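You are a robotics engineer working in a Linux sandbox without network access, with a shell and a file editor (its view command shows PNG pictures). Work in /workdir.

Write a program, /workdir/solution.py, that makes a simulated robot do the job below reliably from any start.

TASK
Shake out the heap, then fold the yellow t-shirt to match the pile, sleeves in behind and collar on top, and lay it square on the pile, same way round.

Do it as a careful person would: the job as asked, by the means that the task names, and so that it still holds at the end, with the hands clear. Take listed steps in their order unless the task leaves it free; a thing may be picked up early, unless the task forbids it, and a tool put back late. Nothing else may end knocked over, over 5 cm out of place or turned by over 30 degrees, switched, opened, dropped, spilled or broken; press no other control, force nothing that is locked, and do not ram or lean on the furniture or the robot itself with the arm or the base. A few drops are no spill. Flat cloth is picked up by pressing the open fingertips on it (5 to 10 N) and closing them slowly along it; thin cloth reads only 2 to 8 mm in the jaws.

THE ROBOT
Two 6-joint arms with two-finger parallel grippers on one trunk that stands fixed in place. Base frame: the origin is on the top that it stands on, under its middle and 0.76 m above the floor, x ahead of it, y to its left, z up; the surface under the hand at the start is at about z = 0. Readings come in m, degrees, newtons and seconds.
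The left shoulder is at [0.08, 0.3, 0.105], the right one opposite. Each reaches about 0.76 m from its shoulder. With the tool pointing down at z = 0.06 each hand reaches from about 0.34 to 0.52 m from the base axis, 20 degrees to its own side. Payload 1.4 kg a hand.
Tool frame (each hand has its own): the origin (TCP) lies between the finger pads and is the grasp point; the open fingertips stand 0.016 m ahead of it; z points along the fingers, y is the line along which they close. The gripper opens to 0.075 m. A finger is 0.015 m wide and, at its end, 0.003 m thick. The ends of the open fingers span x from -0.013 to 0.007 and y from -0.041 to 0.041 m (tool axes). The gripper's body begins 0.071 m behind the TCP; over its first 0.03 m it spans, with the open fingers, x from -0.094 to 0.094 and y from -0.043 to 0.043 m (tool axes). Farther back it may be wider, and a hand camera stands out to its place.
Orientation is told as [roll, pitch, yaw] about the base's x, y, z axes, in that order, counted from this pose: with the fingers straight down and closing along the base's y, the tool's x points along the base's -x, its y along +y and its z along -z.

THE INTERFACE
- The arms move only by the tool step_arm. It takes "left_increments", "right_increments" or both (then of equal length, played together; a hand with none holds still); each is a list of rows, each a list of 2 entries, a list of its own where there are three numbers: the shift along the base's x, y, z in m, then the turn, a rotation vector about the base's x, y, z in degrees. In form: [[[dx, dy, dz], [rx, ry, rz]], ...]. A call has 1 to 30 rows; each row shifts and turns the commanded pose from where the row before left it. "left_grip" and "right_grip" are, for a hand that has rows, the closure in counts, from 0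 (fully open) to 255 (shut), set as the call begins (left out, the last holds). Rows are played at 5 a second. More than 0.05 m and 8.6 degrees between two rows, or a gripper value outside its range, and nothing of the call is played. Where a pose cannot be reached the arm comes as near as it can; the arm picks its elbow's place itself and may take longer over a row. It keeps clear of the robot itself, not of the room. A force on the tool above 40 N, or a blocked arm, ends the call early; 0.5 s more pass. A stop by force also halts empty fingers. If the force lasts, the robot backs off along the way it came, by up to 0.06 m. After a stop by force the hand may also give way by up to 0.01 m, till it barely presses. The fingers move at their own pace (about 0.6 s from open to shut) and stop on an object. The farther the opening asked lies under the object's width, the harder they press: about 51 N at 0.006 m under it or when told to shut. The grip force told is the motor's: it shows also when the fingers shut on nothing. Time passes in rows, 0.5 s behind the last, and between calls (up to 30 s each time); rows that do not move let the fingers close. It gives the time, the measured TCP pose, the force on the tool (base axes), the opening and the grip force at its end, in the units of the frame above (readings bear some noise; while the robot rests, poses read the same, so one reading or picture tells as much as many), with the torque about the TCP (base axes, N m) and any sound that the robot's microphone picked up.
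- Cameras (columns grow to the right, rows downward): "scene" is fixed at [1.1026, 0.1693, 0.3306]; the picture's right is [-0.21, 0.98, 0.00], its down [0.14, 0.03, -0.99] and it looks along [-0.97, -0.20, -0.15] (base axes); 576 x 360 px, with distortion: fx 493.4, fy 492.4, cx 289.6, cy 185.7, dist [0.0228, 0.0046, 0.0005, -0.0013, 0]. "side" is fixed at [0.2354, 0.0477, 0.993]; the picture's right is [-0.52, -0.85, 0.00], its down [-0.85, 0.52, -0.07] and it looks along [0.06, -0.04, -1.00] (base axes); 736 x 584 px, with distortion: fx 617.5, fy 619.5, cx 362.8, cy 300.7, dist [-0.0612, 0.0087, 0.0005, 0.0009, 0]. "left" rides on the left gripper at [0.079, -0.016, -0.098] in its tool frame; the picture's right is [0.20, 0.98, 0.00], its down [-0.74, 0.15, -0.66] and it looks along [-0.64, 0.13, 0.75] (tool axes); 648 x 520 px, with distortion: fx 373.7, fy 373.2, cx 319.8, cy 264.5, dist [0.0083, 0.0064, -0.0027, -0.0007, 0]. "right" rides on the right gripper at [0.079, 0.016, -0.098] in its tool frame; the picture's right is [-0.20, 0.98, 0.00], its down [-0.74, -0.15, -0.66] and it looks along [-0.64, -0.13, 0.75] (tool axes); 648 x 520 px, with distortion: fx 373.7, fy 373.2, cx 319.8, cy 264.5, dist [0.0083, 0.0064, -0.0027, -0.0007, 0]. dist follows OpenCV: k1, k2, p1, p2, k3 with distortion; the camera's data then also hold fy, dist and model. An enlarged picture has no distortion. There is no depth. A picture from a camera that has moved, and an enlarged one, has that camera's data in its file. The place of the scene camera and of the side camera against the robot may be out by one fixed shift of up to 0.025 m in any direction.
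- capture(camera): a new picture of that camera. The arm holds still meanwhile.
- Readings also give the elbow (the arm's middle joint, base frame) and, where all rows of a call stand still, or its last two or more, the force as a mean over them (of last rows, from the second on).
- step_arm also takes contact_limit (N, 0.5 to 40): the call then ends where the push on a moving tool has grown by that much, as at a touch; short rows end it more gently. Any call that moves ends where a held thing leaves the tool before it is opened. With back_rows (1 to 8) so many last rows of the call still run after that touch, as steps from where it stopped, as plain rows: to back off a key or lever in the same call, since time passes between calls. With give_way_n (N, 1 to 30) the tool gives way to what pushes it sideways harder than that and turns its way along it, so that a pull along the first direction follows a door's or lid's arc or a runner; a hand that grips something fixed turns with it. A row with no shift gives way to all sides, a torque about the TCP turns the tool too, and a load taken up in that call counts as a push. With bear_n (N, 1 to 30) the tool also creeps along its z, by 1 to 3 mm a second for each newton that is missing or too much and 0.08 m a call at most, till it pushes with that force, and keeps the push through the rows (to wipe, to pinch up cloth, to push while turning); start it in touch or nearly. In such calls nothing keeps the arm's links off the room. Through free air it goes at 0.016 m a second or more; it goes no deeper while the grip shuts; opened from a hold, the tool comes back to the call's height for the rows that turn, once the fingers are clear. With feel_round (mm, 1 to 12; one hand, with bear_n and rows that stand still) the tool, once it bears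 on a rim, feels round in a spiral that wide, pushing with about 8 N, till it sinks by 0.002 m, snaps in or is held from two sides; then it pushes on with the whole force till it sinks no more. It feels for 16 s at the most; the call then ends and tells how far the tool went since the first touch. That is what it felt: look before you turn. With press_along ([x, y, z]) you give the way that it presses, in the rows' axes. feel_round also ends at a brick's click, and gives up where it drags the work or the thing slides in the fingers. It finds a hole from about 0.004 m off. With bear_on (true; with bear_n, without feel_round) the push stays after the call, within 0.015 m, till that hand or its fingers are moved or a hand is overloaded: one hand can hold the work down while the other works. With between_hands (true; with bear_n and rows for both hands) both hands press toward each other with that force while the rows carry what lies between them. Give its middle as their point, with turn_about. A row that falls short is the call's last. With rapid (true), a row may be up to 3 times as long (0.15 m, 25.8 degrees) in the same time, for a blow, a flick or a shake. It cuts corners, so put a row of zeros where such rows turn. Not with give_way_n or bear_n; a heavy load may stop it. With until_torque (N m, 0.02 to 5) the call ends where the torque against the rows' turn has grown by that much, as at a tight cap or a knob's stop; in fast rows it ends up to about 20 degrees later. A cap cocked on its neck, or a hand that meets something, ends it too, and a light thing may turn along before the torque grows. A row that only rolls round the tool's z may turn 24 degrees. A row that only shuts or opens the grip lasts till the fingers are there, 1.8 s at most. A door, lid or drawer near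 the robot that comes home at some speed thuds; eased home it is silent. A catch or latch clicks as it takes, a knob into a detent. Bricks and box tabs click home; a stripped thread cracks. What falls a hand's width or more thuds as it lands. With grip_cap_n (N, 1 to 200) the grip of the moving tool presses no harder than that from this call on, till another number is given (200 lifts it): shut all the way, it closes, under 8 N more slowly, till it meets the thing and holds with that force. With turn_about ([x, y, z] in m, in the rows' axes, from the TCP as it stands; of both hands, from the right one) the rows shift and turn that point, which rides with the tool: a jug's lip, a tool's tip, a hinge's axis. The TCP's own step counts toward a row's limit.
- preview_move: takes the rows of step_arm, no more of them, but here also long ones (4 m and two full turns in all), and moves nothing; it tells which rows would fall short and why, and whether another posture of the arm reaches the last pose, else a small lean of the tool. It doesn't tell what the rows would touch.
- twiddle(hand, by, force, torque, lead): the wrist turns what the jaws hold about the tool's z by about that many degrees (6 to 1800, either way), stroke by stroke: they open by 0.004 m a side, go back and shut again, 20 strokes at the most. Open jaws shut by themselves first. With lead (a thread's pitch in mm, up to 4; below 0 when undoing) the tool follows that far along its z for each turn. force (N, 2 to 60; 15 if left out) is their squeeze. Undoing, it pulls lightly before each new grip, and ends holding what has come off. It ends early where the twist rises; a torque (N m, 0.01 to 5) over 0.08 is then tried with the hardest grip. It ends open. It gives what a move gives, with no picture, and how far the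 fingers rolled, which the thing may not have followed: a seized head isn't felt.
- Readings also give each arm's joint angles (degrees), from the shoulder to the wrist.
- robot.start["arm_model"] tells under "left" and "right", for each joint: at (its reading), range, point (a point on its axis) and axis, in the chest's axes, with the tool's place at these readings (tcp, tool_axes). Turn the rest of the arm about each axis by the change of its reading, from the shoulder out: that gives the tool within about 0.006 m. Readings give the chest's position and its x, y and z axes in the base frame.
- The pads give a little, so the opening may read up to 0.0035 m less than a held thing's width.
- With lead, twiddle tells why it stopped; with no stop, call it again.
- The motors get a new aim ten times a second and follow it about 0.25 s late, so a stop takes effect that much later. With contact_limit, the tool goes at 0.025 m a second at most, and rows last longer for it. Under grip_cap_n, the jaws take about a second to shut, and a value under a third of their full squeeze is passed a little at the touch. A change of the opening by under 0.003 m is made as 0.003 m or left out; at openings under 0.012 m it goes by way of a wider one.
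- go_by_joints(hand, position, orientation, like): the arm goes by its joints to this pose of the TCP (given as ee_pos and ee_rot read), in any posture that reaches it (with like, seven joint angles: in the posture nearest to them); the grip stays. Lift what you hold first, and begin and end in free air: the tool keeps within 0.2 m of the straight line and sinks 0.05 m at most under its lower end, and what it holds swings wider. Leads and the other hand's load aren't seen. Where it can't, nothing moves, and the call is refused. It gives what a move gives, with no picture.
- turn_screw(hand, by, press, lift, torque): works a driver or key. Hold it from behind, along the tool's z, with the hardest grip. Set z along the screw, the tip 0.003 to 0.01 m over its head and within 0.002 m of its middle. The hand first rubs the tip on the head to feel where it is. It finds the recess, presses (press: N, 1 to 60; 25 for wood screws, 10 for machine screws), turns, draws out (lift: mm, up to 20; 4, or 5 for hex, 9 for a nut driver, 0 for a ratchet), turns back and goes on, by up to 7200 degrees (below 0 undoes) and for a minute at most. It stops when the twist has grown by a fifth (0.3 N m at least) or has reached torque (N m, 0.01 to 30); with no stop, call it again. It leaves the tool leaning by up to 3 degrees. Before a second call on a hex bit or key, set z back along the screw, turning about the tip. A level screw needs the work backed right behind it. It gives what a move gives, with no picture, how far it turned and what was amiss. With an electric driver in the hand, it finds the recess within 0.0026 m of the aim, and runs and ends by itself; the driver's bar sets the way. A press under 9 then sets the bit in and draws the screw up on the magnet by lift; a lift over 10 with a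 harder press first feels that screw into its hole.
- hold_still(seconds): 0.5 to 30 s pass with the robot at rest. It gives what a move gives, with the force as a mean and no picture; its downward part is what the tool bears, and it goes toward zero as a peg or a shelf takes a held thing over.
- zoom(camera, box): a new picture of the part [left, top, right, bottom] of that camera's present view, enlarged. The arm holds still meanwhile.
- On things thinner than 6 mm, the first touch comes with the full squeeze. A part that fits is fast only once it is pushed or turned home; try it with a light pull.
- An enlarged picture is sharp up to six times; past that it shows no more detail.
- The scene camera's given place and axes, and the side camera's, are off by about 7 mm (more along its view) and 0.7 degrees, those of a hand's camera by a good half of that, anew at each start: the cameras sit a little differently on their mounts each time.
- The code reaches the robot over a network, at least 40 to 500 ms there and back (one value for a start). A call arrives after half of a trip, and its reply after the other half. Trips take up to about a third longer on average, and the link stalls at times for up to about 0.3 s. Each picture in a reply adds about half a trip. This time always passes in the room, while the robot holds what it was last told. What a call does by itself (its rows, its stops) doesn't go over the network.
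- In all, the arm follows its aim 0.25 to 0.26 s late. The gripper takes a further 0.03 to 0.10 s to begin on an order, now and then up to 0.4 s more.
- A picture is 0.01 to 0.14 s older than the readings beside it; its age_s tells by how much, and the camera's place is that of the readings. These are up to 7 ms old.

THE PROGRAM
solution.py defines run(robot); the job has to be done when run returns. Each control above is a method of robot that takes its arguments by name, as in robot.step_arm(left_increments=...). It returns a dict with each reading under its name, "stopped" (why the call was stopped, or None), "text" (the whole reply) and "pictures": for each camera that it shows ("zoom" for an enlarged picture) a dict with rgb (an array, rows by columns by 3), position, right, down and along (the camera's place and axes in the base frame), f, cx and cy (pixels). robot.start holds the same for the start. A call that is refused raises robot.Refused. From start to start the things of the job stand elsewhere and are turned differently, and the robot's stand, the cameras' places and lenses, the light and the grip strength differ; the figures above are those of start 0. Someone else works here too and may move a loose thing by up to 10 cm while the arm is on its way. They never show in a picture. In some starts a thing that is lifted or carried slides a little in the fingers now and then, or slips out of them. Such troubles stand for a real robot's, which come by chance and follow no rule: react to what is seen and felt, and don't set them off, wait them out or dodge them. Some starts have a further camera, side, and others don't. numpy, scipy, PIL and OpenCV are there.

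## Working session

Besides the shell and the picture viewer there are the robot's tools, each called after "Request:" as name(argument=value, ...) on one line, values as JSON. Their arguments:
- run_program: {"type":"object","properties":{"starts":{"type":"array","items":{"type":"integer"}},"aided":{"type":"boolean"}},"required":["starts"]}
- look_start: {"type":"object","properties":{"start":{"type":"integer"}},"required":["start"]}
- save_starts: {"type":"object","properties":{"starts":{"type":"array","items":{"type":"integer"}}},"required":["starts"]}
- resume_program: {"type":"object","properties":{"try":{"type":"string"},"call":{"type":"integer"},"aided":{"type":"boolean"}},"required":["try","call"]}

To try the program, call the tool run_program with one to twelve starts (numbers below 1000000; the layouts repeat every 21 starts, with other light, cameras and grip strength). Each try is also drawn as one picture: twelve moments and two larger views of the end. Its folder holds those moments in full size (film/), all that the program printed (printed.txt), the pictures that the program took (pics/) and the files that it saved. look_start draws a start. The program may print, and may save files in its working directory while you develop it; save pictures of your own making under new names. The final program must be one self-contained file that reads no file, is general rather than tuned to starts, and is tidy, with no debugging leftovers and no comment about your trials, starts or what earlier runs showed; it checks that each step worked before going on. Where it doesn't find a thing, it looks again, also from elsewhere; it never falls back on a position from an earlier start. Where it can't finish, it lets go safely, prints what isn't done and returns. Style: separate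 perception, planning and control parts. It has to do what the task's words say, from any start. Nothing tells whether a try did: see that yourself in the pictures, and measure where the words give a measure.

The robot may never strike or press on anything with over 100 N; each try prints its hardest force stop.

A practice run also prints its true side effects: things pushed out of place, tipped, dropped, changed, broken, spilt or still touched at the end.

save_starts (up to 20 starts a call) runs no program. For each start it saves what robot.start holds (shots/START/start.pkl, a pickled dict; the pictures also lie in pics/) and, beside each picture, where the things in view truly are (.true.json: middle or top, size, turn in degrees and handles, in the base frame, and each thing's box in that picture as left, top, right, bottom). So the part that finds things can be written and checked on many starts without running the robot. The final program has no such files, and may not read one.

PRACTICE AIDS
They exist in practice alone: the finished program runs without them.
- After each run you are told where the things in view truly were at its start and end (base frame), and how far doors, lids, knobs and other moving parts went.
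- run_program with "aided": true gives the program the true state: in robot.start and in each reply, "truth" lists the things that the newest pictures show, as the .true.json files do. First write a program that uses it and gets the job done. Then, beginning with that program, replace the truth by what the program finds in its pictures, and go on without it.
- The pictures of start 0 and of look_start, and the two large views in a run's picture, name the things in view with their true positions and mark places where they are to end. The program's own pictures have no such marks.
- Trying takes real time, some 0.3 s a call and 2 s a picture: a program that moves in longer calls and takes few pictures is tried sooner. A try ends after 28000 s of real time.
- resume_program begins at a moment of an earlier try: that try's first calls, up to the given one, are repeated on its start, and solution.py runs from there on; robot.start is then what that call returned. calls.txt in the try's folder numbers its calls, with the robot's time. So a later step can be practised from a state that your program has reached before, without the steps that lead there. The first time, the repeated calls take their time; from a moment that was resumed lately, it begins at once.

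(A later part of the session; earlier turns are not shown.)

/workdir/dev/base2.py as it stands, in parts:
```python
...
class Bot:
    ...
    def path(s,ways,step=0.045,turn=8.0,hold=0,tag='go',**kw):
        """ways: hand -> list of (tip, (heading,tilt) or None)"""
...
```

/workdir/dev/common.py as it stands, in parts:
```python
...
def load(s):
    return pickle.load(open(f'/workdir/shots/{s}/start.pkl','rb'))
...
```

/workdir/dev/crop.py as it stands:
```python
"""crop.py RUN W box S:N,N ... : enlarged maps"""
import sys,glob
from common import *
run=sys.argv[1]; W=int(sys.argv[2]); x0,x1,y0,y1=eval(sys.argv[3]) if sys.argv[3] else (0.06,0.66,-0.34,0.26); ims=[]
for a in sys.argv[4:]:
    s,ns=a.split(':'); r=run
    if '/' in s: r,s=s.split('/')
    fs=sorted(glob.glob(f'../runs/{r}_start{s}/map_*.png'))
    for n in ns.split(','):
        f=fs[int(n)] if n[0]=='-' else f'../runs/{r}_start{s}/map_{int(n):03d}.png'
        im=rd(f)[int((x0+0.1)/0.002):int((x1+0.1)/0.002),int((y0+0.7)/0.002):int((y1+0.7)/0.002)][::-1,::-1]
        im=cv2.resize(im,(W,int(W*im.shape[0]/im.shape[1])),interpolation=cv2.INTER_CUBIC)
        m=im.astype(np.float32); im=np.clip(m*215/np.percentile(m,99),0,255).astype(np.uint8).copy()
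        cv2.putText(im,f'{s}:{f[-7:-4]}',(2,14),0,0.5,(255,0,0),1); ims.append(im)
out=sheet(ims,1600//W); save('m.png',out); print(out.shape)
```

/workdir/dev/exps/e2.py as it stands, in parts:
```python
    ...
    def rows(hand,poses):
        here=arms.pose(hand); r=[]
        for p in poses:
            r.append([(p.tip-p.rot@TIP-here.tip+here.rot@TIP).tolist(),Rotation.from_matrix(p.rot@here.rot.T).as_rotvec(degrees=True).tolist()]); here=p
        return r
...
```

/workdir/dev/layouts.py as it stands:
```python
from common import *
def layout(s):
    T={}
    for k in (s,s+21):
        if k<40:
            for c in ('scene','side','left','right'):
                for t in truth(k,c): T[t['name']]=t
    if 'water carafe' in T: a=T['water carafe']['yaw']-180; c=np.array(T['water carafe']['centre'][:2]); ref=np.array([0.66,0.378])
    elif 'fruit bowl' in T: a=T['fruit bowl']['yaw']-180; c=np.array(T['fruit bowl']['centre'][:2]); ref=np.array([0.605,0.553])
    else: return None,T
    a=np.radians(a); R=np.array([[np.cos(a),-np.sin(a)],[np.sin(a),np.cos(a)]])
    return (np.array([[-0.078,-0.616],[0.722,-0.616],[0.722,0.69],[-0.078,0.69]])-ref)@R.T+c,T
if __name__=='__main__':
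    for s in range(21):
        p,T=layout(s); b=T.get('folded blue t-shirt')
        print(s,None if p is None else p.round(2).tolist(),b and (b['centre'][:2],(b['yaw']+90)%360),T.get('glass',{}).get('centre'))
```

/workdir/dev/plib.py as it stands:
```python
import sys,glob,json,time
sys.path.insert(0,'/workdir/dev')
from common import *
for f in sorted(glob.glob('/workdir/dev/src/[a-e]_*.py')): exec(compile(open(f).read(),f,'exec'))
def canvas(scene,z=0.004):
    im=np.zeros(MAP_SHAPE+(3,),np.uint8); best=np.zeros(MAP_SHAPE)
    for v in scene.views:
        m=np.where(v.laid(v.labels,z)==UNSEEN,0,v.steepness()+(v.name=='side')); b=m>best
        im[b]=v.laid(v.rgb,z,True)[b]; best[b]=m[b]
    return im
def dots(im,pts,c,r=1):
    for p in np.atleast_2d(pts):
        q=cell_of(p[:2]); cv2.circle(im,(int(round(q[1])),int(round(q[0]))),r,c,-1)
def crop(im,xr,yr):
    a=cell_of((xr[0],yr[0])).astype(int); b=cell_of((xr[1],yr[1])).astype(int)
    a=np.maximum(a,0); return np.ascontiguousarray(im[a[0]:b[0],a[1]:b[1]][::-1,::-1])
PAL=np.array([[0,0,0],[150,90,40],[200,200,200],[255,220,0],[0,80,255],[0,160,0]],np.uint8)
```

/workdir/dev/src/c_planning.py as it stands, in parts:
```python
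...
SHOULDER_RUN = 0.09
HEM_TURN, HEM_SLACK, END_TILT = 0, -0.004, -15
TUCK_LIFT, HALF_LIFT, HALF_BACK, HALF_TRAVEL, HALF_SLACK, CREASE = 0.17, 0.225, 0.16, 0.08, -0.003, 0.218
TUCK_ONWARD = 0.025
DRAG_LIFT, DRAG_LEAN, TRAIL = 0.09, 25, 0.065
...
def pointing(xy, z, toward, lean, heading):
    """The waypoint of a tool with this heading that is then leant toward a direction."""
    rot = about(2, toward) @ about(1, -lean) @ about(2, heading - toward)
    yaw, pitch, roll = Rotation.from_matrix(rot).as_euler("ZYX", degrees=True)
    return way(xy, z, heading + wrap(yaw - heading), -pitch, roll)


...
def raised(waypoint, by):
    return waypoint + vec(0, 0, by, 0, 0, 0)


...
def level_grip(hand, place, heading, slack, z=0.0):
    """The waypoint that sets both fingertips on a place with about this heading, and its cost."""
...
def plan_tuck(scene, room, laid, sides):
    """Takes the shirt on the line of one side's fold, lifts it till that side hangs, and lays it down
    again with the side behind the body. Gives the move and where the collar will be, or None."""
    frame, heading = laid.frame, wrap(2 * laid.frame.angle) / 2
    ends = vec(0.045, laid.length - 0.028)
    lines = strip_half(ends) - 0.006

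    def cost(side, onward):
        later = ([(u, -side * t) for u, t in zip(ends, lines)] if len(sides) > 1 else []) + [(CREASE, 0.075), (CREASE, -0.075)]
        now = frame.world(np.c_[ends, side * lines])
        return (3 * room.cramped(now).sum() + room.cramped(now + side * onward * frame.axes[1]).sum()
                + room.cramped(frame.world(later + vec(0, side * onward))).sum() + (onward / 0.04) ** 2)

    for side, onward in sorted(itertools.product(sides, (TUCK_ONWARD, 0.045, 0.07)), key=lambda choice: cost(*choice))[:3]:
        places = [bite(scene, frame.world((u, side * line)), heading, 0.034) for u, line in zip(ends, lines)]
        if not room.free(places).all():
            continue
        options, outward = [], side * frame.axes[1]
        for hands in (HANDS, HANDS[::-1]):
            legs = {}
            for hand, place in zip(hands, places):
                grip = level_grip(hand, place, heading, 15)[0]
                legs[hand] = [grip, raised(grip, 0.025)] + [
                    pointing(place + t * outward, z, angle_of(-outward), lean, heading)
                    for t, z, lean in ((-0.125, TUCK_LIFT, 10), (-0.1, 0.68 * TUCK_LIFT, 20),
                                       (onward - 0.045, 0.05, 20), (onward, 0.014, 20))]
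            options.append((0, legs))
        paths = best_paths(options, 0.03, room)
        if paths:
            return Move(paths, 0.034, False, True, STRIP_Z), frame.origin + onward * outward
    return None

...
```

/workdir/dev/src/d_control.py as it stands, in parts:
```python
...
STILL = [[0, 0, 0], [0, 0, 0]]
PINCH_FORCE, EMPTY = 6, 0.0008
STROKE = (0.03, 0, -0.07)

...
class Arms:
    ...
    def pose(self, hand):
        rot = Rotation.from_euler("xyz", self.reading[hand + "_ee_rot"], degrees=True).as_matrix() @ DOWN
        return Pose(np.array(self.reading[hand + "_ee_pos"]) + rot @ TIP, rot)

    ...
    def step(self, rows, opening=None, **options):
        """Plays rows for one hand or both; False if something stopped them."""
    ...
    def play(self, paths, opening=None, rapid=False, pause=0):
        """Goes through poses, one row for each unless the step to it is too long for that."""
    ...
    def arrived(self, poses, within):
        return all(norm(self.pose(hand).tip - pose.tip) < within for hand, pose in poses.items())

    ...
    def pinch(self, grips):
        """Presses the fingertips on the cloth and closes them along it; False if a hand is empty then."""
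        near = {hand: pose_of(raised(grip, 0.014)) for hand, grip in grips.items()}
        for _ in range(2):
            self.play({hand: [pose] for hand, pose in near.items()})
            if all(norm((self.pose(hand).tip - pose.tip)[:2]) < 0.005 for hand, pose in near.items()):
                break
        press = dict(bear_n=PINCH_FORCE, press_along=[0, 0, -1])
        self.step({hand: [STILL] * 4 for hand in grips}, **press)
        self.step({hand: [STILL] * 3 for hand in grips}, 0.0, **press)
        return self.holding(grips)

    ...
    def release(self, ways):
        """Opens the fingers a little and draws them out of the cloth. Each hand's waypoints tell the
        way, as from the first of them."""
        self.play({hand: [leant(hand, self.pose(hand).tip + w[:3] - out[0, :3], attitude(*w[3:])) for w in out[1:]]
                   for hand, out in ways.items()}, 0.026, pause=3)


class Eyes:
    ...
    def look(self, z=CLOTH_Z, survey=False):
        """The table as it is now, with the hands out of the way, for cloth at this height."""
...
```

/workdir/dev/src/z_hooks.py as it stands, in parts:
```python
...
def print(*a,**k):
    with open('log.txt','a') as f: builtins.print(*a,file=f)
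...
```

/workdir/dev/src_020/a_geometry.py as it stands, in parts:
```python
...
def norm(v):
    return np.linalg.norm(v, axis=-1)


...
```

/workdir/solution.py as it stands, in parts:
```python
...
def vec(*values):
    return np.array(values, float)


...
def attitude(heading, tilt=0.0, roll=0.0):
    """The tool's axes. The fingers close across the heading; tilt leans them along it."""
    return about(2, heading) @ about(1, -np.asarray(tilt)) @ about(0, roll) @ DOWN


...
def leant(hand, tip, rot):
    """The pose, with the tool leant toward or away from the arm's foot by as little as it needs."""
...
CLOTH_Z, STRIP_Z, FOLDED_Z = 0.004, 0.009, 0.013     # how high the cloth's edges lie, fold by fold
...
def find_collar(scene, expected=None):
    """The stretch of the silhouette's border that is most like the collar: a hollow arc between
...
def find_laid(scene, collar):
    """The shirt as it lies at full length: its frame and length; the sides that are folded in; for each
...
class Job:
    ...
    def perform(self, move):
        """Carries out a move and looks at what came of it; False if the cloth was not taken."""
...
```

View /workdir/dev/out/m.png

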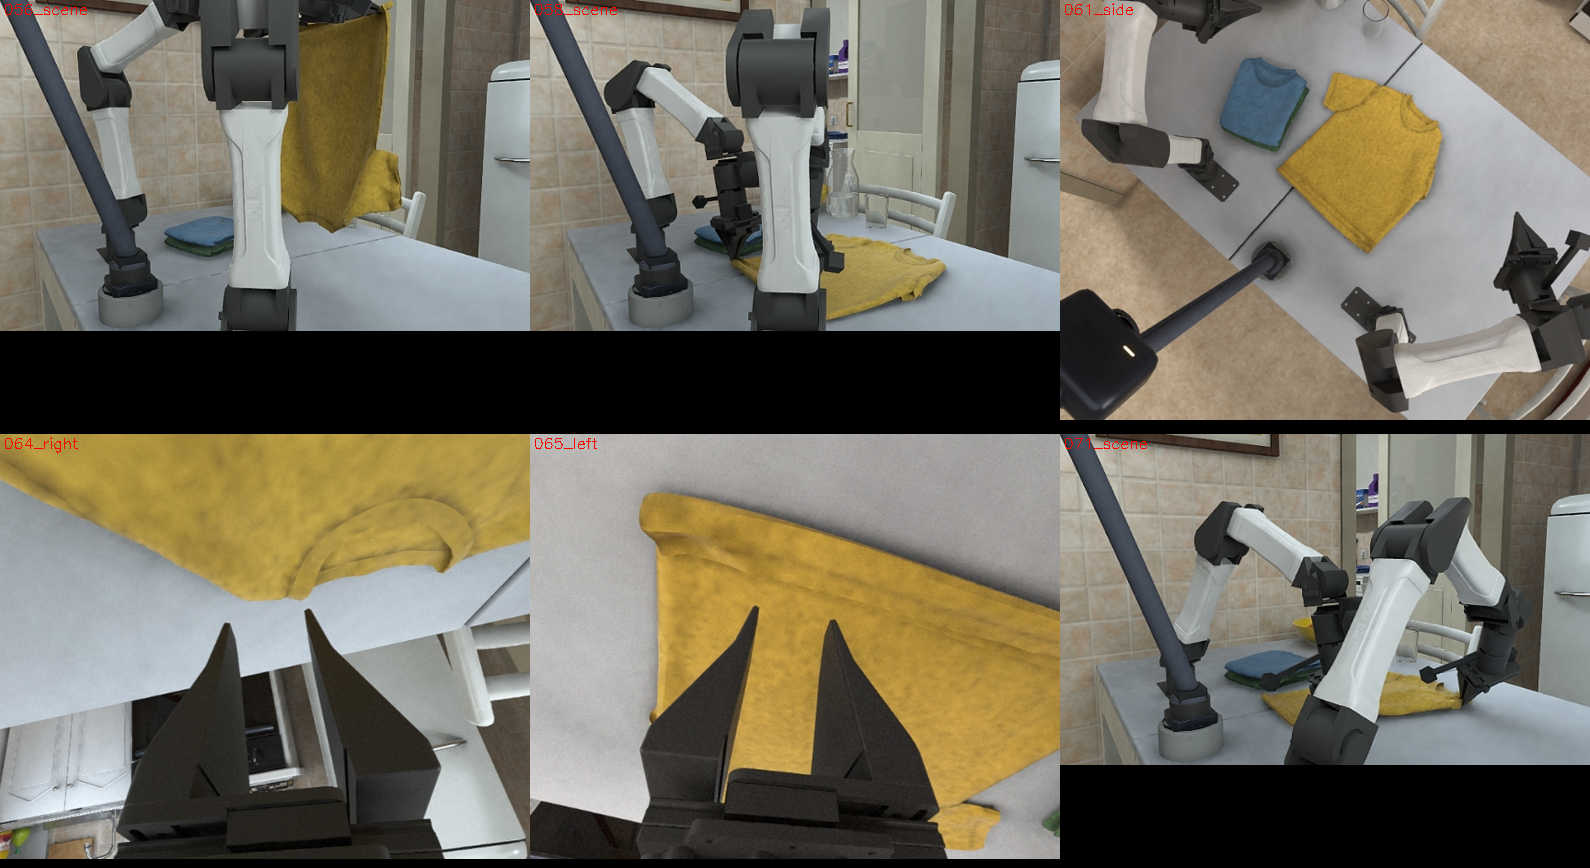

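```bash
cd /workdir/dev; python3 - <<'E'
import glob,re,collections
import numpy as np
D=collections.defaultdict(list); W=collections.defaultdict(float); T=collections.defaultdict(float)
for d in glob.glob('../runs/021_start*'):
    t0=w0=0
    for l in open(d+'/log.txt'):
        m=re.match(r'\[(\d+)\] (\w*)\s+t=([\d.]+) w=(\d+) (.*)',l)
        if not m: continue
        t,w=float(m[3]),int(m[4]); rows=re.findall(r'\|([lr]\d+)',m[5])
        k=(m[2],len(rows),rows[0][1:] if m[2]=='pinch' else '')
        D[k].append(t-t0); W[k]+=w-w0; T[k]+=t-t0; t0,w0=t,w
for k in sorted(D): print(k,len(D[k]),np.round(np.percentile(D[k],[0,25,50,75,100]),1),'wall',round(W[k]),'per s',round(W[k]/T[k],1))
E
grep -h "##" ../runs/021_start*/log.txt | sed 's/.*##//' | sed 's/[0-9.]\+/N/g' | cut -c1-200 | sort | uniq -c | sort -rn | head -20; grep -h STOPPED ../runs/021_start*/log.txt | sed 's/.*STOPPED//' | sort | uniq -c
```

```text
('', 1, '') 6 [1.4 1.8 1.8 2.1 2.2] wall 149 per s 13.3
('carry', 1, '') 37 [2.4 4.  5.1 6.6 7. ] wall 2944 per s 15.4
('carry', 2, '') 127 [0.9 3.5 4.  5.2 7.2] wall 6347 per s 12.5
('hover', 1, '') 21 [3.4 4.1 4.9 5.5 7.2] wall 293 per s 2.8
('hover', 2, '') 70 [4.4 5.2 6.2 7.1 9.1] wall 903 per s 2.1
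('park', 1, '') 21 [2.3 3.  3.1 3.4 3.6] wall 119 per s 1.8
('park', 2, '') 83 [1.  2.4 2.7 3.2 4.9] wall 536 per s 2.2
('pinch', 1, '1') 27 [0.8 0.9 1.  1.2 1.9] wall 303 per s 10.3
('pinch', 1, '2') 1 [1.8 1.8 1.8 1.8 1.8] wall 28 per s 15.6
('pinch', 1, '3') 27 [1.4 2.1 2.4 2.9 6.2] wall 1149 per s 13.9
('pinch', 1, '4') 27 [1.3 1.3 1.4 1.5 1.8] wall 540 per s 13.7
('pinch', 2, '1') 58 [0.9 1.1 1.4 1.7 2.5] wall 530 per s 6.3
('pinch', 2, '2') 5 [1.7 1.9 2.  2.7 2.8] wall 61 per s 5.5
('pinch', 2, '3') 60 [1.6 2.8 6.  6.1 6.4] wall 4117 per s 14.3
('pinch', 2, '4') 60 [1.3 1.4 1.5 1.6 1.8] wall 1047 per s 11.7
('release', 1, '') 21 [2.  2.2 2.5 3.  7.6] wall 838 per s 12.0
('release', 2, '') 60 [1.9 2.3 2.5 3.  7.3] wall 2073 per s 10.3
('shake', 2, '') 45 [2.1 2.2 2.3 2.4 2.7] wall 1216 per s 11.8
      1  ["right hand out of reach, approached as far as the arm can: row N (row N: the arm can't take that pose from this posture; short by N m and N degrees)"] 
      1  ["left hand out of reach, approached as far as the arm can: row N (row N: the arm can't take that pose from this posture; short by N m and N degrees)"] 
```

```bash
cd /workdir/dev; awk '/^\[56\]/,/^\[71\]/' ../runs/021_start6/log.txt | grep -v "^  " | cut -c1-400; echo; awk '/^\[50\]/,/^\[64\]/' ../runs/021_start4/log.txt | grep -v "^  " | cut -c1-400; echo; for s in 0 17; do grep -E "MOVE|offset_seen" ../runs/021_start$s/log.txt | cut -c1-150; done
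```

```text
[56] pic side
[57] hover   t=125.8 w=1236 |l9 [0.54,-0.03,0.056] [-3,-40,0] F[10,-8,2] g0.034 |r9 [0.183,-0.047,0.055] [5,-5,2] F[0,-1,0] g0.034  
[58] pic left
[59] pic right
[60] pinch   t=127.9 w=1244 |l1 [0.528,-0.031,0.018] [0,-40,2] F[-6,7,0] g0.034 |r1 [0.18,-0.042,0.013] [0,-5,3] F[0,0,2] g0.034  
[61] pinch   t=128.9 w=1253 |l1 [0.53,-0.036,0.016] [0,-41,2] F[-4,5,0] g0.034 |r1 [0.179,-0.042,0.014] [0,-5,3] F[0,0,-2] g0.034  
[62] pinch   t=130.5 w=1270 |l4 [0.535,-0.04,0.017] [-1,-42,3] F[1,0,4] g0.0338 |r4 [0.178,-0.042,0.011] [0,-5,3] F[1,0,5] g0.034  
[63] pinch   t=136.7 w=1349 |l3 [0.542,-0.045,0.015] [-3,-45,5] F[0,-1,8] g0.0018 |r3 [0.179,-0.038,0.01] [1,-6,3] F[0,0,8] g0.0061  
[64] carry   t=140.4 w=1402 |l14 [0.528,-0.041,0.016] [-6,-35,-11] F[-10,7,5] g0.0018 |r14 [0.179,-0.054,0.009] [21,0,4] F[-4,-1,1] g0.0034  
[65] pic scene
[66] release t=142.9 w=1442 |l6 [0.533,-0.041,0.022] [-7,-36,-11] F[-2,2,-1] g0.0257 |r6 [0.179,-0.054,0.009] [21,0,4] F[-1,0,4] g0.0254 ## ["left hand out of reach, approached as far as the arm can: row 1 (row 1: the arm can't take that pose from this posture; short by 0.0 m and 6.0 degrees)"] 
[67] park    t=145.6 w=1486 |l8 [0.317,0.257,0.327] [-5,62,126] F[-1,-16,2] g0.0018 |r8 [0.339,-0.263,0.353] [6,62,-124] F[0,24,-6] g0.0034  
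[68] park    t=146.6 w=1496 |l1 [0.347,0.267,0.345] [-3,58,129] F[-1,-25,-5] g0.0018 |r1 [0.339,-0.268,0.346] [-3,58,-136] F[-2,21,-1] g0.0036  
[69] pic side
[70] pic left
[71] pic right

[50] pic side
[51] hover   t=98.1 w=1209 |l15 [0.185,0.126,0.05] [0,-7,-40] F[1,-4,2] g0.0339 |r15 [0.188,-0.138,0.055] [6,2,40] F[3,3,2] g0.0339  
[52] pic left
[53] pic right
[54] pinch   t=99.2 w=1215 |l1 [0.182,0.112,0.016] [0,-8,-40] F[0,-1,1] g0.0339 |r1 [0.182,-0.124,0.015] [0,0,40] F[4,4,2] g0.0339  
[55] pinch   t=100.6 w=1227 |l4 [0.182,0.112,0.006] [0,-8,-40] F[2,-3,4] g0.0339 |r4 [0.181,-0.123,0.005] [0,-1,40] F[0,0,5] g0.0339  
[56] pinch   t=102.7 w=1253 |l3 [0.182,0.11,0.006] [0,-8,-41] F[-1,0,8] g0.003 |r3 [0.18,-0.121,0.005] [1,-1,40] F[0,1,8] g0.0024  
[57] carry   t=106.8 w=1293 |l17 [0.43,0.111,0.483] [84,-45,-92] F[-2,3,-7] g0.0024 |r17 [0.405,-0.147,0.489] [-83,-45,79] F[1,2,2] g0.0021  
[58] shake   t=108.9 w=1316 |l8 [0.427,0.111,0.491] [86,-46,-93] F[1,0,-1] g0.0024 |r8 [0.403,-0.149,0.487] [-83,-45,80] F[1,1,0] g0.0021  
[59] pic scene
[60] carry   t=114.0 w=1369 |l22 [0.193,0.134,0.018] [3,-1,-46] F[0,-2,3] g0.0021 |r22 [0.155,-0.111,0.023] [-12,-23,37] F[2,3,2] g0.0021  
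[61] pic scene
[62] release t=115.9 w=1416 |l6 [0.189,0.142,0.017] [4,2,-46] F[-1,0,1] g0.0261 |r6 [0.156,-0.106,0.023] [-12,-24,37] F[0,0,0] g0.0261 ## ["right hand out of reach, approached as far as the arm can: row 1 (row 1: the arm can't take that pose from this posture; short by 0.0 m and 4.0 degrees)"] 
[63] park    t=119.5 w=1464 |l14 [0.353,0.303,0.335] [-6,57,130] F[0,-2,-1] g0.0 |r14 [0.353,-0.319,0.33] [6,56,-131] F[1,-2,0] g0.0024  
[64] pic side

    MOVE draw   cpu 0.6 {'r': [[0.22,0.03,0.0,22.13,28.57,0.13],[0.27,-0.17,0.02,87.0,0.0,-0.0]]}
    offset_seen [[0.012,0.006],0.0034]
    MOVE shake   cpu 2.8 {'l': [[0.34,0.13,0.0,-4.93,5.8,-0.0],[0.18,0.12,0.01,-17.73,-9.85,-4.6]],'r': [[0.32,-0.09,0.0,-4.66,0.46,-0.03],[0.11,-0.08
    offset_seen [[-0.008,0.05],0.0035]
    offset_seen [[0.002,-0.016],0.002]
    MOVE shake   cpu 2.9 {'l': [[0.34,0.13,0.0,-5.44,9.52,0.0],[0.19,0.11,0.01,-17.38,-10.64,-5.08]],'r': [[0.32,-0.09,0.0,-4.98,1.2,-0.03],[0.12,-0.0
    offset_seen [[-0.004,0.048],0.0029]
    offset_seen [[0.002,-0.016],0.0021]
    MOVE shake   cpu 2.0 {'l': [[0.34,0.13,0.0,-5.43,7.33,-0.0],[0.18,0.12,0.01,-17.97,-9.34,-5.37]],'r': [[0.32,-0.09,0.0,-5.02,0.7,-0.02],[0.11,-0.0
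    offset_seen [[-0.008,0.048],0.0036]
    offset_seen [[0.002,-0.018],0.0019]
    MOVE shake   cpu 1.7 {'l': [[0.34,0.13,0.0,-5.06,5.9,0.01],[0.18,0.12,0.01,-17.7,-10.15,-5.36]],'r': [[0.32,-0.09,0.0,-4.58,1.14,-0.01],[0.11,-0.0
    offset_seen [[-0.008,0.048],0.0034]
    offset_seen [[0.002,-0.016],0.0021]
    MOVE shake   cpu 1.3 {'l': [[0.34,0.13,0.0,-5.14,3.82,-0.01],[0.18,0.12,0.01,-17.23,-11.58,-4.06]],'r': [[0.32,-0.09,0.0,-4.78,0.0,0.0],[0.11,-0.0
    offset_seen [[-0.008,0.046],0.0033]
    offset_seen [[0.002,-0.016],0.002]
    MOVE shake   cpu 1.4 {'l': [[0.34,0.13,0.0,-5.37,10.47,0.01],[0.19,0.11,0.01,-17.38,-10.49,-5.44]],'r': [[0.32,-0.09,0.0,-4.93,0.54,0.02],[0.12,-0
    offset_seen [[-0.006,0.044],0.0038]
    offset_seen [[0.002,-0.016],0.002]
    MOVE shake   cpu 1.4 {'l': [[0.34,0.14,0.0,-6.69,3.99,-0.03],[0.18,0.1,0.01,-14.02,-12.28,-6.25]],'r': [[0.32,-0.08,0.0,-6.05,1.19,-0.02],[0.12,-0
    offset_seen [[0.002,-0.008],0.0044]
    offset_seen [[0.002,-0.03],0.0013]
    MOVE draw   cpu 0.9 {'r': [[0.15,-0.13,0.0,55.98,-5.52,0.05],[0.27,-0.17,0.02,87.0,0.0,-0.0]]}
    offset_seen [[-0.002,0.0],0.0019]
    MOVE shake   cpu 2.1 {'l': [[0.23,0.14,0.0,3.0,2.51,-0.03],[0.21,0.16,0.01,-20.72,-9.16,-2.25]],'r': [[0.26,-0.15,0.0,3.12,0.0,0.0],[0.11,-0.1,0.0
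    offset_seen [[0.0,0.004],0.0025]
    offset_seen [[0.0,-0.006],0.0031]
    MOVE draw   cpu 0.6 {'r': [[0.24,-0.0,0.0,26.37,25.53,-0.01],[0.3,-0.17,0.02,90.0,0.0,-0.0]]}
    offset_seen [[0.002,0.008],0.0035]
    MOVE shake   cpu 1.9 {'l': [[0.24,0.22,0.0,9.04,3.38,-0.03],[0.27,0.24,0.01,-21.08,-7.52,0.55]],'r': [[0.3,-0.17,0.0,8.61,5.0,0.02],[0.13,-0.12,0.
    offset_seen [[-0.008,0.004],0.002]
    offset_seen [[-0.004,0.0],0.0019]
    MOVE shake-hem   cpu 3.6 {'l': [[0.52,0.1,0.0,-62.19,18.7,0.05],[0.19,0.14,0.01,-47.8,-2.85,2.95]],'r': [[0.44,-0.16,0.0,27.84,7.33,-0.0],[0.16,-0
    offset_seen [[-0.006,0.004],0.0011]
    offset_seen [[0.002,0.002],0.0014]
    MOVE tuck   cpu 1.8 {'r': [[0.52,-0.09,0.0,-1.69,33.45,0.03],[0.52,-0.1,0.01,-14.18,21.19,32.58]],'l': [[0.2,-0.08,0.0,-1.53,4.83,-0.06],[0.2,-0.0
    offset_seen [[0.004,-0.008],0.0048]
    offset_seen [[0.0,0.002],0.0011]
    MOVE tuck   cpu 1.7 {'r': [[0.52,-0.07,0.0,-3.33,36.43,-0.01],[0.52,-0.08,0.01,-17.58,21.12,30.69]],'l': [[0.2,-0.05,0.0,-3.57,10.89,-0.04],[0.2,-
    offset_seen [[-0.02,-0.006],0.0069]
    offset_seen [[-0.002,0.004],0.0018]
    MOVE tuck   cpu 1.8 {'r': [[0.52,-0.07,0.0,-3.5,34.51,0.01],[0.52,-0.08,0.01,-16.29,23.92,35.7]],'l': [[0.2,-0.05,0.0,-2.98,6.78,-0.04],[0.2,-0.06
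    offset_seen [[-0.016,-0.006],0.0067]
    offset_seen [[-0.002,0.006],0.0013]
    MOVE tuck   cpu 2.6 {'r': [[0.52,-0.07,0.0,-3.35,32.95,0.03],[0.52,-0.08,0.01,-17.02,23.64,32.93]],'l': [[0.2,-0.05,0.0,-2.83,5.4,-0.07],[0.2,-0.0
    offset_seen [[-0.016,-0.004],0.0061]
    offset_seen [[-0.004,0.004],0.0015]
    MOVE tuck   cpu 1.6 {'r': [[0.52,-0.07,0.0,-3.48,32.06,0.0],[0.52,-0.08,0.01,-14.99,21.98,33.04]],'l': [[0.2,-0.05,0.0,-2.91,4.4,-0.04],[0.2,-0.06
    offset_seen [[-0.014,-0.004],0.006]
    offset_seen [[-0.004,0.004],0.0014]
    MOVE halving   cpu 1.4 {'l': [[0.36,0.13,0.0,-93.05,31.04,0.01],[0.28,0.14,0.02,-93.05,30.43,20.97]],'r': [[0.35,-0.08,0.0,86.11,29.86,-0.01],[0.2
    offset_seen [[-0.008,0.008],0.0037]
    offset_seen [[0.004,0.014],0.0025]
    MOVE drag   cpu 0.9 {'r': [[0.44,-0.07,0.01,30.27,9.98,0.02],[0.38,-0.45,0.06,7.19,14.29,12.0]]}
    offset_seen [[0.0,-0.008],0.0031]
    MOVE drag   cpu 0.7 {'r': [[0.36,-0.41,0.05,4.08,11.33,-0.04],[0.59,-0.31,0.06,91.12,7.87,-14.53]]}
    offset_seen [[-0.002,0.0],0.0023]
    MOVE drag   cpu 0.5 {'r': [[0.3,-0.3,0.05,-64.65,5.96,0.01],[0.32,-0.42,0.06,-18.05,8.48,20.19]]}
    offset_seen [[0.0,-0.004],0.0014]
```

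```bash
cd /workdir/dev; cat t6.py | head -30; python3 - <<'E'
import json,glob,numpy as np
for s in range(42):
    f=glob.glob(f'../shots/{s}/pics/*side*.true.json')
    if not f: continue
    T=json.load(open(f[0])); T=T if isinstance(T,list) else T.get('things',T)
    b=[t for t in T if 'blue' in t['name']]
    if s==0: print(b)
    if not b: continue
    b=b[0]; c=np.array(b['centre'][:2]); yaw=[v for k,v in b.items() if 'yaw' in k or 'turn' in k][0]; a=np.radians(yaw+90); d=np.array([np.cos(a),np.sin(a)]); n=np.array([-d[1],d[0]])
    out=[]
    for u in (0.09,-0.1):
        ps=[c+u*d+k*0.07*n for k in (1,-1)]
        i=int(ps[1][1]>ps[0][1])
        out.append((round(np.linalg.norm(ps[i]-(0.06,0.3)),2),round(np.linalg.norm(ps[1-i]-(0.06,-0.3)),2)))
    print(s,s%21,c.round(2),round((yaw+90+180)%360-180),'start L,R',out[0],'end',out[1])
E
```

```text
from plib import *
from layouts import layout
for n in range(21):
    tp,T=layout(n); b=T.get('folded blue t-shirt'); y=T['yellow t-shirt']
    print(n,'heap',y['centre'][:2],'pile',b and (b['centre'][:2],b['yaw']),'table',None if tp is None else np.round(tp,2).tolist(),{k[:5]:v['centre'][:2] for k,v in T.items() if k in('glass','water carafe')})
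[{'name': 'folded blue t-shirt', 'centre': [0.313, -0.337, 0.031], 'size': [0.189, 0.229, 0.021], 'yaw': 136.0, 'tilt': 0, 'foot_top_z': [0.021, 0.042], 'box': [462, 120, 602, 250]}]
0 0 [ 0.31 -0.34] -134 start L,R (np.float64(0.67), np.float64(0.28)) end (np.float64(0.58), np.float64(0.37))
1 1 [ 0.34 -0.37] -128 start L,R (np.float64(0.72), np.float64(0.34)) end (np.float64(0.62), np.float64(0.4))
2 2 [0.34 0.27] -10 start L,R (np.float64(0.38), np.float64(0.6)) end (np.float64(0.2), np.float64(0.55))
3 3 [ 0.42 -0.36] -149 start L,R (np.float64(0.69), np.float64(0.36)) end (np.float64(0.69), np.float64(0.49))
4 4 [0.32 0.26] 23 start L,R (np.float64(0.33), np.float64(0.65)) end (np.float64(0.14), np.float64(0.5))
5 5 [0.3 0.3] 20 start L,R (np.float64(0.32), np.float64(0.66)) end (np.float64(0.13), np.float64(0.53))
6 6 [0.31 0.29] 2 start L,R (np.float64(0.34), np.float64(0.62)) end (np.float64(0.15), np.float64(0.53))
7 7 [ 0.34 -0.33] -142 start L,R (np.float64(0.65), np.float64(0.29)) end (np.float64(0.6), np.float64(0.4))
8 8 [ 0.71 -0.03] -101 start L,R (np.float64(0.7), np.float64(0.72)) end (np.float64(0.64), np.float64(0.82))
9 9 [0.35 0.3 ] 18 start L,R (np.float64(0.37), np.float64(0.69)) end (np.float64(0.18), np.float64(0.55))
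10 10 [0.36 0.27] 10 start L,R (np.float64(0.38), np.float64(0.65)) end (np.float64(0.19), np.float64(0.53))
11 11 [ 0.32 -0.28] -121 start L,R (np.float64(0.64), np.float64(0.29)) end (np.float64(0.53), np.float64(0.38))
12 12 [ 0.32 -0.36] -104 start L,R (np.float64(0.76), np.float64(0.35)) end (np.float64(0.59), np.float64(0.36))
13 13 [ 0.31 -0.34] -139 start L,R (np.float64(0.66), np.float64(0.27)) end (np.float64(0.59), np.float64(0.37))
15 15 [0.32 0.27] -15 start L,R (np.float64(0.36), np.float64(0.58)) end (np.float64(0.19), np.float64(0.55))
16 16 [ 0.43 -0.31] -115 start L,R (np.float64(0.71), np.float64(0.41)) end (np.float64(0.6), np.float64(0.48))
17 17 [ 0.36 -0.32] -121 start L,R (np.float64(0.69), np.float64(0.34)) end (np.float64(0.58), np.float64(0.41))
18 18 [ 0.43 -0.31] -144 start L,R (np.float64(0.65), np.float64(0.35)) end (np.float64(0.64), np.float64(0.49))
19 19 [0.34 0.27] -5 start L,R (np.float64(0.37), np.float64(0.61)) end (np.float64(0.19), np.float64(0.54))
20 20 [ 0.32 -0.26] -136 start L,R (np.float64(0.6), np.float64(0.26)) end (np.float64(0.53), np.float64(0.39))
21 0 [ 0.31 -0.34] -134 start L,R (np.float64(0.67), np.float64(0.28)) end (np.float64(0.58), np.float64(0.37))
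22 1 [ 0.34 -0.37] -128 start L,R (np.float64(0.72), np.float64(0.34)) end (np.float64(0.62), np.float64(0.4))
23 2 [0.34 0.27] -10 start L,R (np.float64(0.38), np.float64(0.6)) end (np.float64(0.2), np.float64(0.55))
24 3 [ 0.42 -0.36] -149 start L,R (np.float64(0.69), np.float64(0.36)) end (np.float64(0.69), np.float64(0.49))
25 4 [0.32 0.26] 23 start L,R (np.float64(0.33), np.float64(0.65)) end (np.float64(0.14), np.float64(0.5))
26 5 [0.3 0.3] 20 start L,R (np.float64(0.32), np.float64(0.66)) end (np.float64(0.13), np.float64(0.53))
27 6 [0.31 0.29] 2 start L,R (np.float64(0.34), np.float64(0.62)) end (np.float64(0.15), np.float64(0.53))
28 7 [ 0.34 -0.33] -142 start L,R (np.float64(0.65), np.float64(0.29)) end (np.float64(0.6), np.float64(0.4))
29 8 [ 0.71 -0.03] -101 start L,R (np.float64(0.7), np.float64(0.72)) end (np.float64(0.64), np.float64(0.82))
30 9 [0.35 0.3 ] 18 start L,R (np.float64(0.37), np.float64(0.69)) end (np.float64(0.18), np.float64(0.55))
31 10 [0.36 0.27] 10 start L,R (np.float64(0.38), np.float64(0.65)) end (np.float64(0.19), np.float64(0.53))
32 11 [ 0.32 -0.28] -121 start L,R (np.float64(0.64), np.float64(0.29)) end (np.float64(0.53), np.float64(0.38))
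33 12 [ 0.32 -0.36] -104 start L,R (np.float64(0.76), np.float64(0.35)) end (np.float64(0.59), np.float64(0.36))
34 13 [ 0.31 -0.34] -139 start L,R (np.float64(0.66), np.float64(0.27)) end (np.float64(0.59), np.float64(0.37))
36 15 [0.32 0.27] -15 start L,R (np.float64(0.36), np.float64(0.58)) end (np.float64(0.19), np.float64(0.55))
37 16 [ 0.43 -0.31] -115 start L,R (np.float64(0.71), np.float64(0.41)) end (np.float64(0.6), np.float64(0.48))
38 17 [ 0.36 -0.32] -121 start L,R (np.float64(0.69), np.float64(0.34)) end (np.float64(0.58), np.float64(0.41))
39 18 [ 0.43 -0.31] -144 start L,R (np.float64(0.65), np.float64(0.35)) end (np.float64(0.64), np.float64(0.49))
```

```bash
cd /workdir/dev; cat build.py; cp -r src src_021; python3 - <<'E'
import re
def sub(f,a,b):
    s=open(f).read(); assert a in s,(f,a); open(f,'w').write(s.replace(a,b,1))
f='src/d_control.py'
sub(f,'''        self.play({hand: [leant(hand, self.pose(hand).tip + w[:3] - out[0, :3], attitude(*w[3:])) for w in out[1:]]
                   for hand, out in ways.items()}, 0.026, pause=3)
''','''        paths = {hand: [leant(hand, self.pose(hand).tip + w[:3] - out[0, :3], attitude(*w[3:])) for w in out[1:]]
                 for hand, out in ways.items()}
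        self.play(paths, 0.026, pause=3)
        for _ in range(2):
            if not self.arrived({hand: path[-1] for hand, path in paths.items()}, 0.04):
                self.play(paths)
''')
sub(f,'''        self.step({hand: [STILL] * 3 for hand in grips}, 0.0, **press)
''','''        if QUICK_PINCH:
            self.step({hand: [[[0, 0, -QUICK_PINCH], [0, 0, 0]]] + [STILL] * 3 for hand in grips}, 0.0)
        else:
            self.step({hand: [STILL] * 3 for hand in grips}, 0.0, **press)
''')
sub(f,'STROKE = ','QUICK_PINCH = 0\nSTROKE = ')
f='src/c_planning.py'
sub(f,'TUCK_ONWARD = 0.025','TUCK_ONWARD, TUCK_STRETCH, TUCK_HEM = 0.025, 0.025, 0.05')
sub(f,'laid.length - 0.028','laid.length - TUCK_HEM')
sub(f,'''            for hand, place in zip(hands, places):
                grip = level_grip(hand, place, heading, 15)[0]
                legs[hand] = [grip, raised(grip, 0.025)] + [
                    pointing(place + t * outward,''','''            for hand, place, end in zip(hands, places, (-1, 1)):
                grip, taut = level_grip(hand, place, heading, 15)[0], place + end * TUCK_STRETCH / 2 * frame.axes[0]
                legs[hand] = [grip, raised(grip, 0.025)] + [
                    pointing(taut + t * outward,''')
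sub(f,'HEM_TURN, HEM_SLACK, END_TILT = 0,','HEM_TURN, HEM_SLACK, END_TILT = 80,')
E
cat > exps/e7.py <<'E'
def begin(robot,z=CLOTH_Z,shift=(0,0)):
    job=Job(robot); job.eyes.shift=vec(*shift); job.scene=job.eyes.look(z,survey=True); return job
def _run(robot):
    global TUCK_HEM,QUICK_PINCH
    job=begin(robot,shift=(0.008,0.0))
    laid=find_laid(job.scene,find_collar(job.scene))
    for side,hem,quick in ((1,0.05,0),(-1,0.05,0.008)):
        TUCK_HEM,QUICK_PINCH=hem,quick
        plan=plan_tuck(job.scene,job.room,laid,[side]); job.perform(plan[0])
        laid=find_laid(job.scene,find_collar(job.scene,plan[1]))
E
python3 build.py exps/e7.py; tail -15 ../solution.py; sed -n 45,50p ../runs/021_start5/calls.txt | cut -c1-150
```

```text
"""build.py [variants.py] [exps/x.py]: dev build with hooks; build.py final: clean build"""
import sys,glob,numpy as np
from common import load
src=''.join(open(f).read() for f in sorted(glob.glob('/workdir/dev/src/[a-e]_*.py')))
if sys.argv[1:]!=['final']:
    V={}; extra=''
    for a in sys.argv[1:]:
        if a.startswith('exps/'): extra+=open(a).read(); continue
        g={}; exec(open(a).read(),g)
        for s,v in g['V'].items():
            st=load(s); V[str(st['left_ee_pos'])+str(st['right_ee_pos'])+str(np.round(st['pictures']['scene']['position'],4).tolist())]=v
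        assert len(V)==len(g['V'])
    src+=open('/workdir/dev/src/z_hooks.py').read()+'VARIANTS=%r\n'%V+extra
open('/workdir/solution.py','w').write(src)
    try: _run(spy)
    except Exception: print(_tb.format_exc())
    for cam in ('scene',): spy.capture(cam)
    print('END',_r({k:{a:b for a,b in t.items() if a!='box'} for k,t in spy.truth.items() if 'shirt' in k}))
VARIANTS={}
def begin(robot,z=CLOTH_Z,shift=(0,0)):
    job=Job(robot); job.eyes.shift=vec(*shift); job.scene=job.eyes.look(z,survey=True); return job
def _run(robot):
    global TUCK_HEM,QUICK_PINCH
    job=begin(robot,shift=(0.008,0.0))
    laid=find_laid(job.scene,find_collar(job.scene))
    for side,hem,quick in ((1,0.05,0),(-1,0.05,0.008)):
        TUCK_HEM,QUICK_PINCH=hem,quick
        plan=plan_tuck(job.scene,job.room,laid,[side]); job.perform(plan[0])
        laid=find_laid(job.scene,find_collar(job.scene,plan[1]))
45 105.2 s capture
46 107.4 s step_arm
47 110.3 s step_arm
48 110.5 s capture
49 115.4 s step_arm
50 115.6 s capture
```

Request:
resume_program(try="021_start5", call=48, aided=true)

```text
start 5: the program ran to its end; ended at 155 s after 27 calls; force stops 0; side effects: none; picture: runs/022_start5/film.png
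truly, at the start (base frame, m): yellow t-shirt middle [0.229, 0.043, 0.033], its own corners (two of the hem, then the upper outer ends) [[0.153, 0.037, 0.002], [0.206, 0.045, 0.001], [0.267, -0.055, 0.001], [0.172, 0.115, 0.001]], the middle of its top edge [0.304, 0.012, 0.003], 18% lying open; folded blue t-shirt middle [0.299, 0.301, 0.031], turned -70.0 degrees; folded green t-shirt middle [0.301, 0.296, 0.01], turned -73.0 degrees; water carafe middle [0.66, 0.378, 0.105], turned 180.0 degrees; glass middle [0.657, 0.221, 0.045], turned -178.0 degrees; orange middle [0.57, 0.563, 0.038], turned -177.0 degrees; fruit bowl middle [0.605, 0.553, 0.036], turned -180.0 degrees; apple middle [0.642, 0.554, 0.037], turned -179.0 degrees
truly, at the end (base frame, m): yellow t-shirt middle [0.355, -0.013, 0.007], its own corners (two of the hem, then the upper outer ends) [[0.176, 0.136, 0.021], [0.213, -0.097, 0.002], [0.429, -0.039, 0.009], [0.478, 0.173, 0.003]], the middle of its top edge [0.542, -0.056, 0.004], 67% lying open; folded blue t-shirt middle [0.299, 0.301, 0.031], turned -70.0 degrees; folded green t-shirt middle [0.301, 0.296, 0.01], turned -73.0 degrees; water carafe middle [0.66, 0.378, 0.105], turned 180.0 degrees; glass middle [0.657, 0.221, 0.045], turned -178.0 degrees
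```

```bash
cd /workdir/dev; cut -c1-260 ../runs/022_start5/log.txt; python3 crop.py 022 520 "" 5:-3,-2,-1
```

```text
variant {} /workdir/runs/022_start5
[1] pic side
[2] pic left
[3] pic right
    LOOK 3 views 1 area 0.1237 centre [0.361, -0.009] shift [0.008, 0.0] TRUTH c [0.364, -0.015, 0.005] top 0.027 open 0.83 neck [0.558, -0.033, 0.004] own [[0.209, 0.149, 0.009], [0.202, -0.162, 0.016], [0.401, -0.165, 0.001], [0.496, 0.207, 0.006]]
    find_collar [([0.564,-0.038],173.8),3.3219,0.0675]
    find_laid [([0.564,-0.038],176.5),0.3946,[],{1: 0.0786,-1: 0.1544},{1: -0.0085,-1: -0.0729},0.999]
    suited (['left','right'],2.0101)
    suited (['right','left'],1.3181)
    MOVE tuck   cpu 2.0 {'r': [[0.51,-0.11,0.0,-2.87,32.01,-0.02],[0.52,-0.14,0.01,-12.09,17.67,33.3]],'l': [[0.22,-0.1,0.0,-3.6,12.57,-0.13],[0.2,-0.12,0.01,-3.93,10.14,-14.1]]}
[4] hover   t=116.5 w=16 |l9 [0.213,-0.099,0.057] [-10,-14,-3] F[1,-1,2] g0.034 |r9 [0.504,-0.108,0.058] [6,-33,-1] F[4,3,3] g0.034  
[5] pic right
    offset_seen [[0.018,0.0],0.002]
[6] pic left
    offset_seen [[0.008,-0.008],0.0015]
[7] pinch   t=118.2 w=26 |l2 [0.223,-0.103,0.014] [0,-13,-4] F[-3,6,0] g0.034 |r2 [0.522,-0.109,0.011] [0,-32,-2] F[0,-1,2] g0.034  
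[8] pinch   t=119.7 w=44 |l4 [0.223,-0.103,0.012] [0,-13,-4] F[2,-2,6] g0.0338 |r4 [0.527,-0.107,0.01] [1,-33,-3] F[0,1,5] g0.034  
[9] pinch   t=125.7 w=104 |l3 [0.225,-0.106,0.011] [-2,-13,-3] F[0,-1,9] g0.0027 |r3 [0.532,-0.104,0.009] [2,-35,-4] F[-1,-1,9] g0.0061  
[10] carry   t=129.6 w=137 |l16 [0.215,-0.122,0.017] [-13,-11,-4] F[-2,9,5] g0.0027 |r16 [0.522,-0.119,0.007] [36,-15,-9] F[4,4,3] g0.0058  
[11] carry   t=130.6 w=148 |l1 [0.214,-0.129,0.017] [-14,-11,-4] F[1,5,6] g0.0027 |r1 [0.528,-0.137,0.007] [32,-16,-12] F[3,3,1] g0.006  
[12] pic scene
[13] release t=132.9 w=168 |l6 [0.201,-0.127,0.108] [-16,-7,-6] F[-1,3,-3] g0.0258 |r6 [0.538,-0.151,0.109] [31,-21,-14] F[-2,0,-2] g0.0258  
[14] park    t=135.3 w=170 |l8 [0.356,0.294,0.34] [-8,56,131] F[0,-5,-5] g0.0 |r8 [0.356,-0.302,0.345] [7,55,-131] F[0,-2,2] g0.0  
[15] pic side
    LOOK 15 views 1 area 0.0995 centre [0.364, -0.018] shift [0.014, -0.002] TRUTH c [0.357, -0.029, 0.007] top 0.032 open 0.68 neck [0.546, -0.07, 0.009] own [[0.199, 0.108, 0.012], [0.214, -0.105, 0.002], [0.432, -0.048, 0.011], [0.478, 0.172, 0.01]]
    find_collar [([0.557,-0.077],174.4),4.2221,0.0623]
    find_laid [([0.586,0.069],-169.6),0.4141,[-1],{1: 0.1234,-1: 0.033},{1: -0.0078,-1: 0.0886},0.9113]
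    suited (['left','right'],1.3927)
    suited (['right','left'],3.0809)
    MOVE tuck   cpu 1.5 {'l': [[0.49,0.12,0.0,9.77,25.08,-0.13],[0.49,0.15,0.01,20.91,15.79,-36.26]],'r': [[0.21,0.07,0.0,11.18,14.38,-0.07],[0.2,0.1,0.01,10.2,7.32,1.65]]}
[16] hover   t=140.5 w=180 |l12 [0.487,0.119,0.057] [-5,-26,8] F[2,0,3] g0.034 |r12 [0.212,0.074,0.049] [6,-14,11] F[1,2,2] g0.034  
[17] pic left
    offset_seen [[0.006,0.004],0.0011]
[18] pic right
    offset_seen [[0.0,0.018],0.0009]
[19] pinch   t=141.9 w=187 |l1 [0.49,0.124,0.012] [0,-25,10] F[-6,4,-2] g0.034 |r1 [0.215,0.093,0.014] [0,-14,11] F[-2,-8,-1] g0.034  
[20] pinch   t=143.4 w=196 |l4 [0.494,0.123,0.009] [0,-25,10] F[1,1,4] g0.034 |r4 [0.215,0.095,0.009] [0,-14,11] F[1,1,5] g0.034  
[21] pinch   t=144.9 w=207 |l4 [0.498,0.12,0.009] [-1,-27,10] F[0,1,5] g0.0027 |r4 [0.216,0.096,0.009] [1,-15,11] F[1,2,6] g0.0019  
[22] carry   t=148.8 w=235 |l16 [0.496,0.139,0.009] [-38,-14,19] F[4,-2,6] g0.0026 |r16 [0.202,0.111,0.009] [0,-8,10] F[-1,-8,6] g0.0019  
[23] pic scene
[24] release t=151.6 w=254 |l6 [0.492,0.154,0.108] [-34,-16,22] F[2,1,-1] g0.0257 |r6 [0.197,0.112,0.108] [6,-7,10] F[2,8,3] g0.0258  
[25] park    t=153.9 w=257 |l8 [0.357,0.296,0.342] [-8,55,130] F[0,-3,-2] g0.0 |r8 [0.353,-0.294,0.342] [8,56,-130] F[-1,3,-4] g0.0  
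[26] pic side
    LOOK 26 views 1 area 0.0979 centre [0.359, -0.001] shift [0.016, 0.004] TRUTH c [0.355, -0.013, 0.007] top 0.031 open 0.67 neck [0.542, -0.056, 0.004] own [[0.176, 0.136, 0.021], [0.213, -0.097, 0.002], [0.429, -0.039, 0.009], [0.478, 0.173, 0.003]]
    find_collar [([0.553,-0.059],175.3),3.2411,0.0506]
    find_laid [([0.583,0.062],-173.5),0.415,[-1],{1: 0.1006,-1: 0.0365},{1: 0.0052,-1: 0.0886},0.9332]
[27] pic scene
END {'yellow t-shirt': {'name': 'yellow t-shirt', 'centre': [0.355, -0.013, 0.007], 'corners': [[0.155, -0.105, 0.013], [0.553, -0.107, 0.004], [0.487, 0.165, 0.003], [0.169, 0.13, 0.013]], 'top_z': 0.031, 'own_corners': [[0.176, 0.136, 0.021], [0.213, -0.097,
(518, 1560, 3)
```

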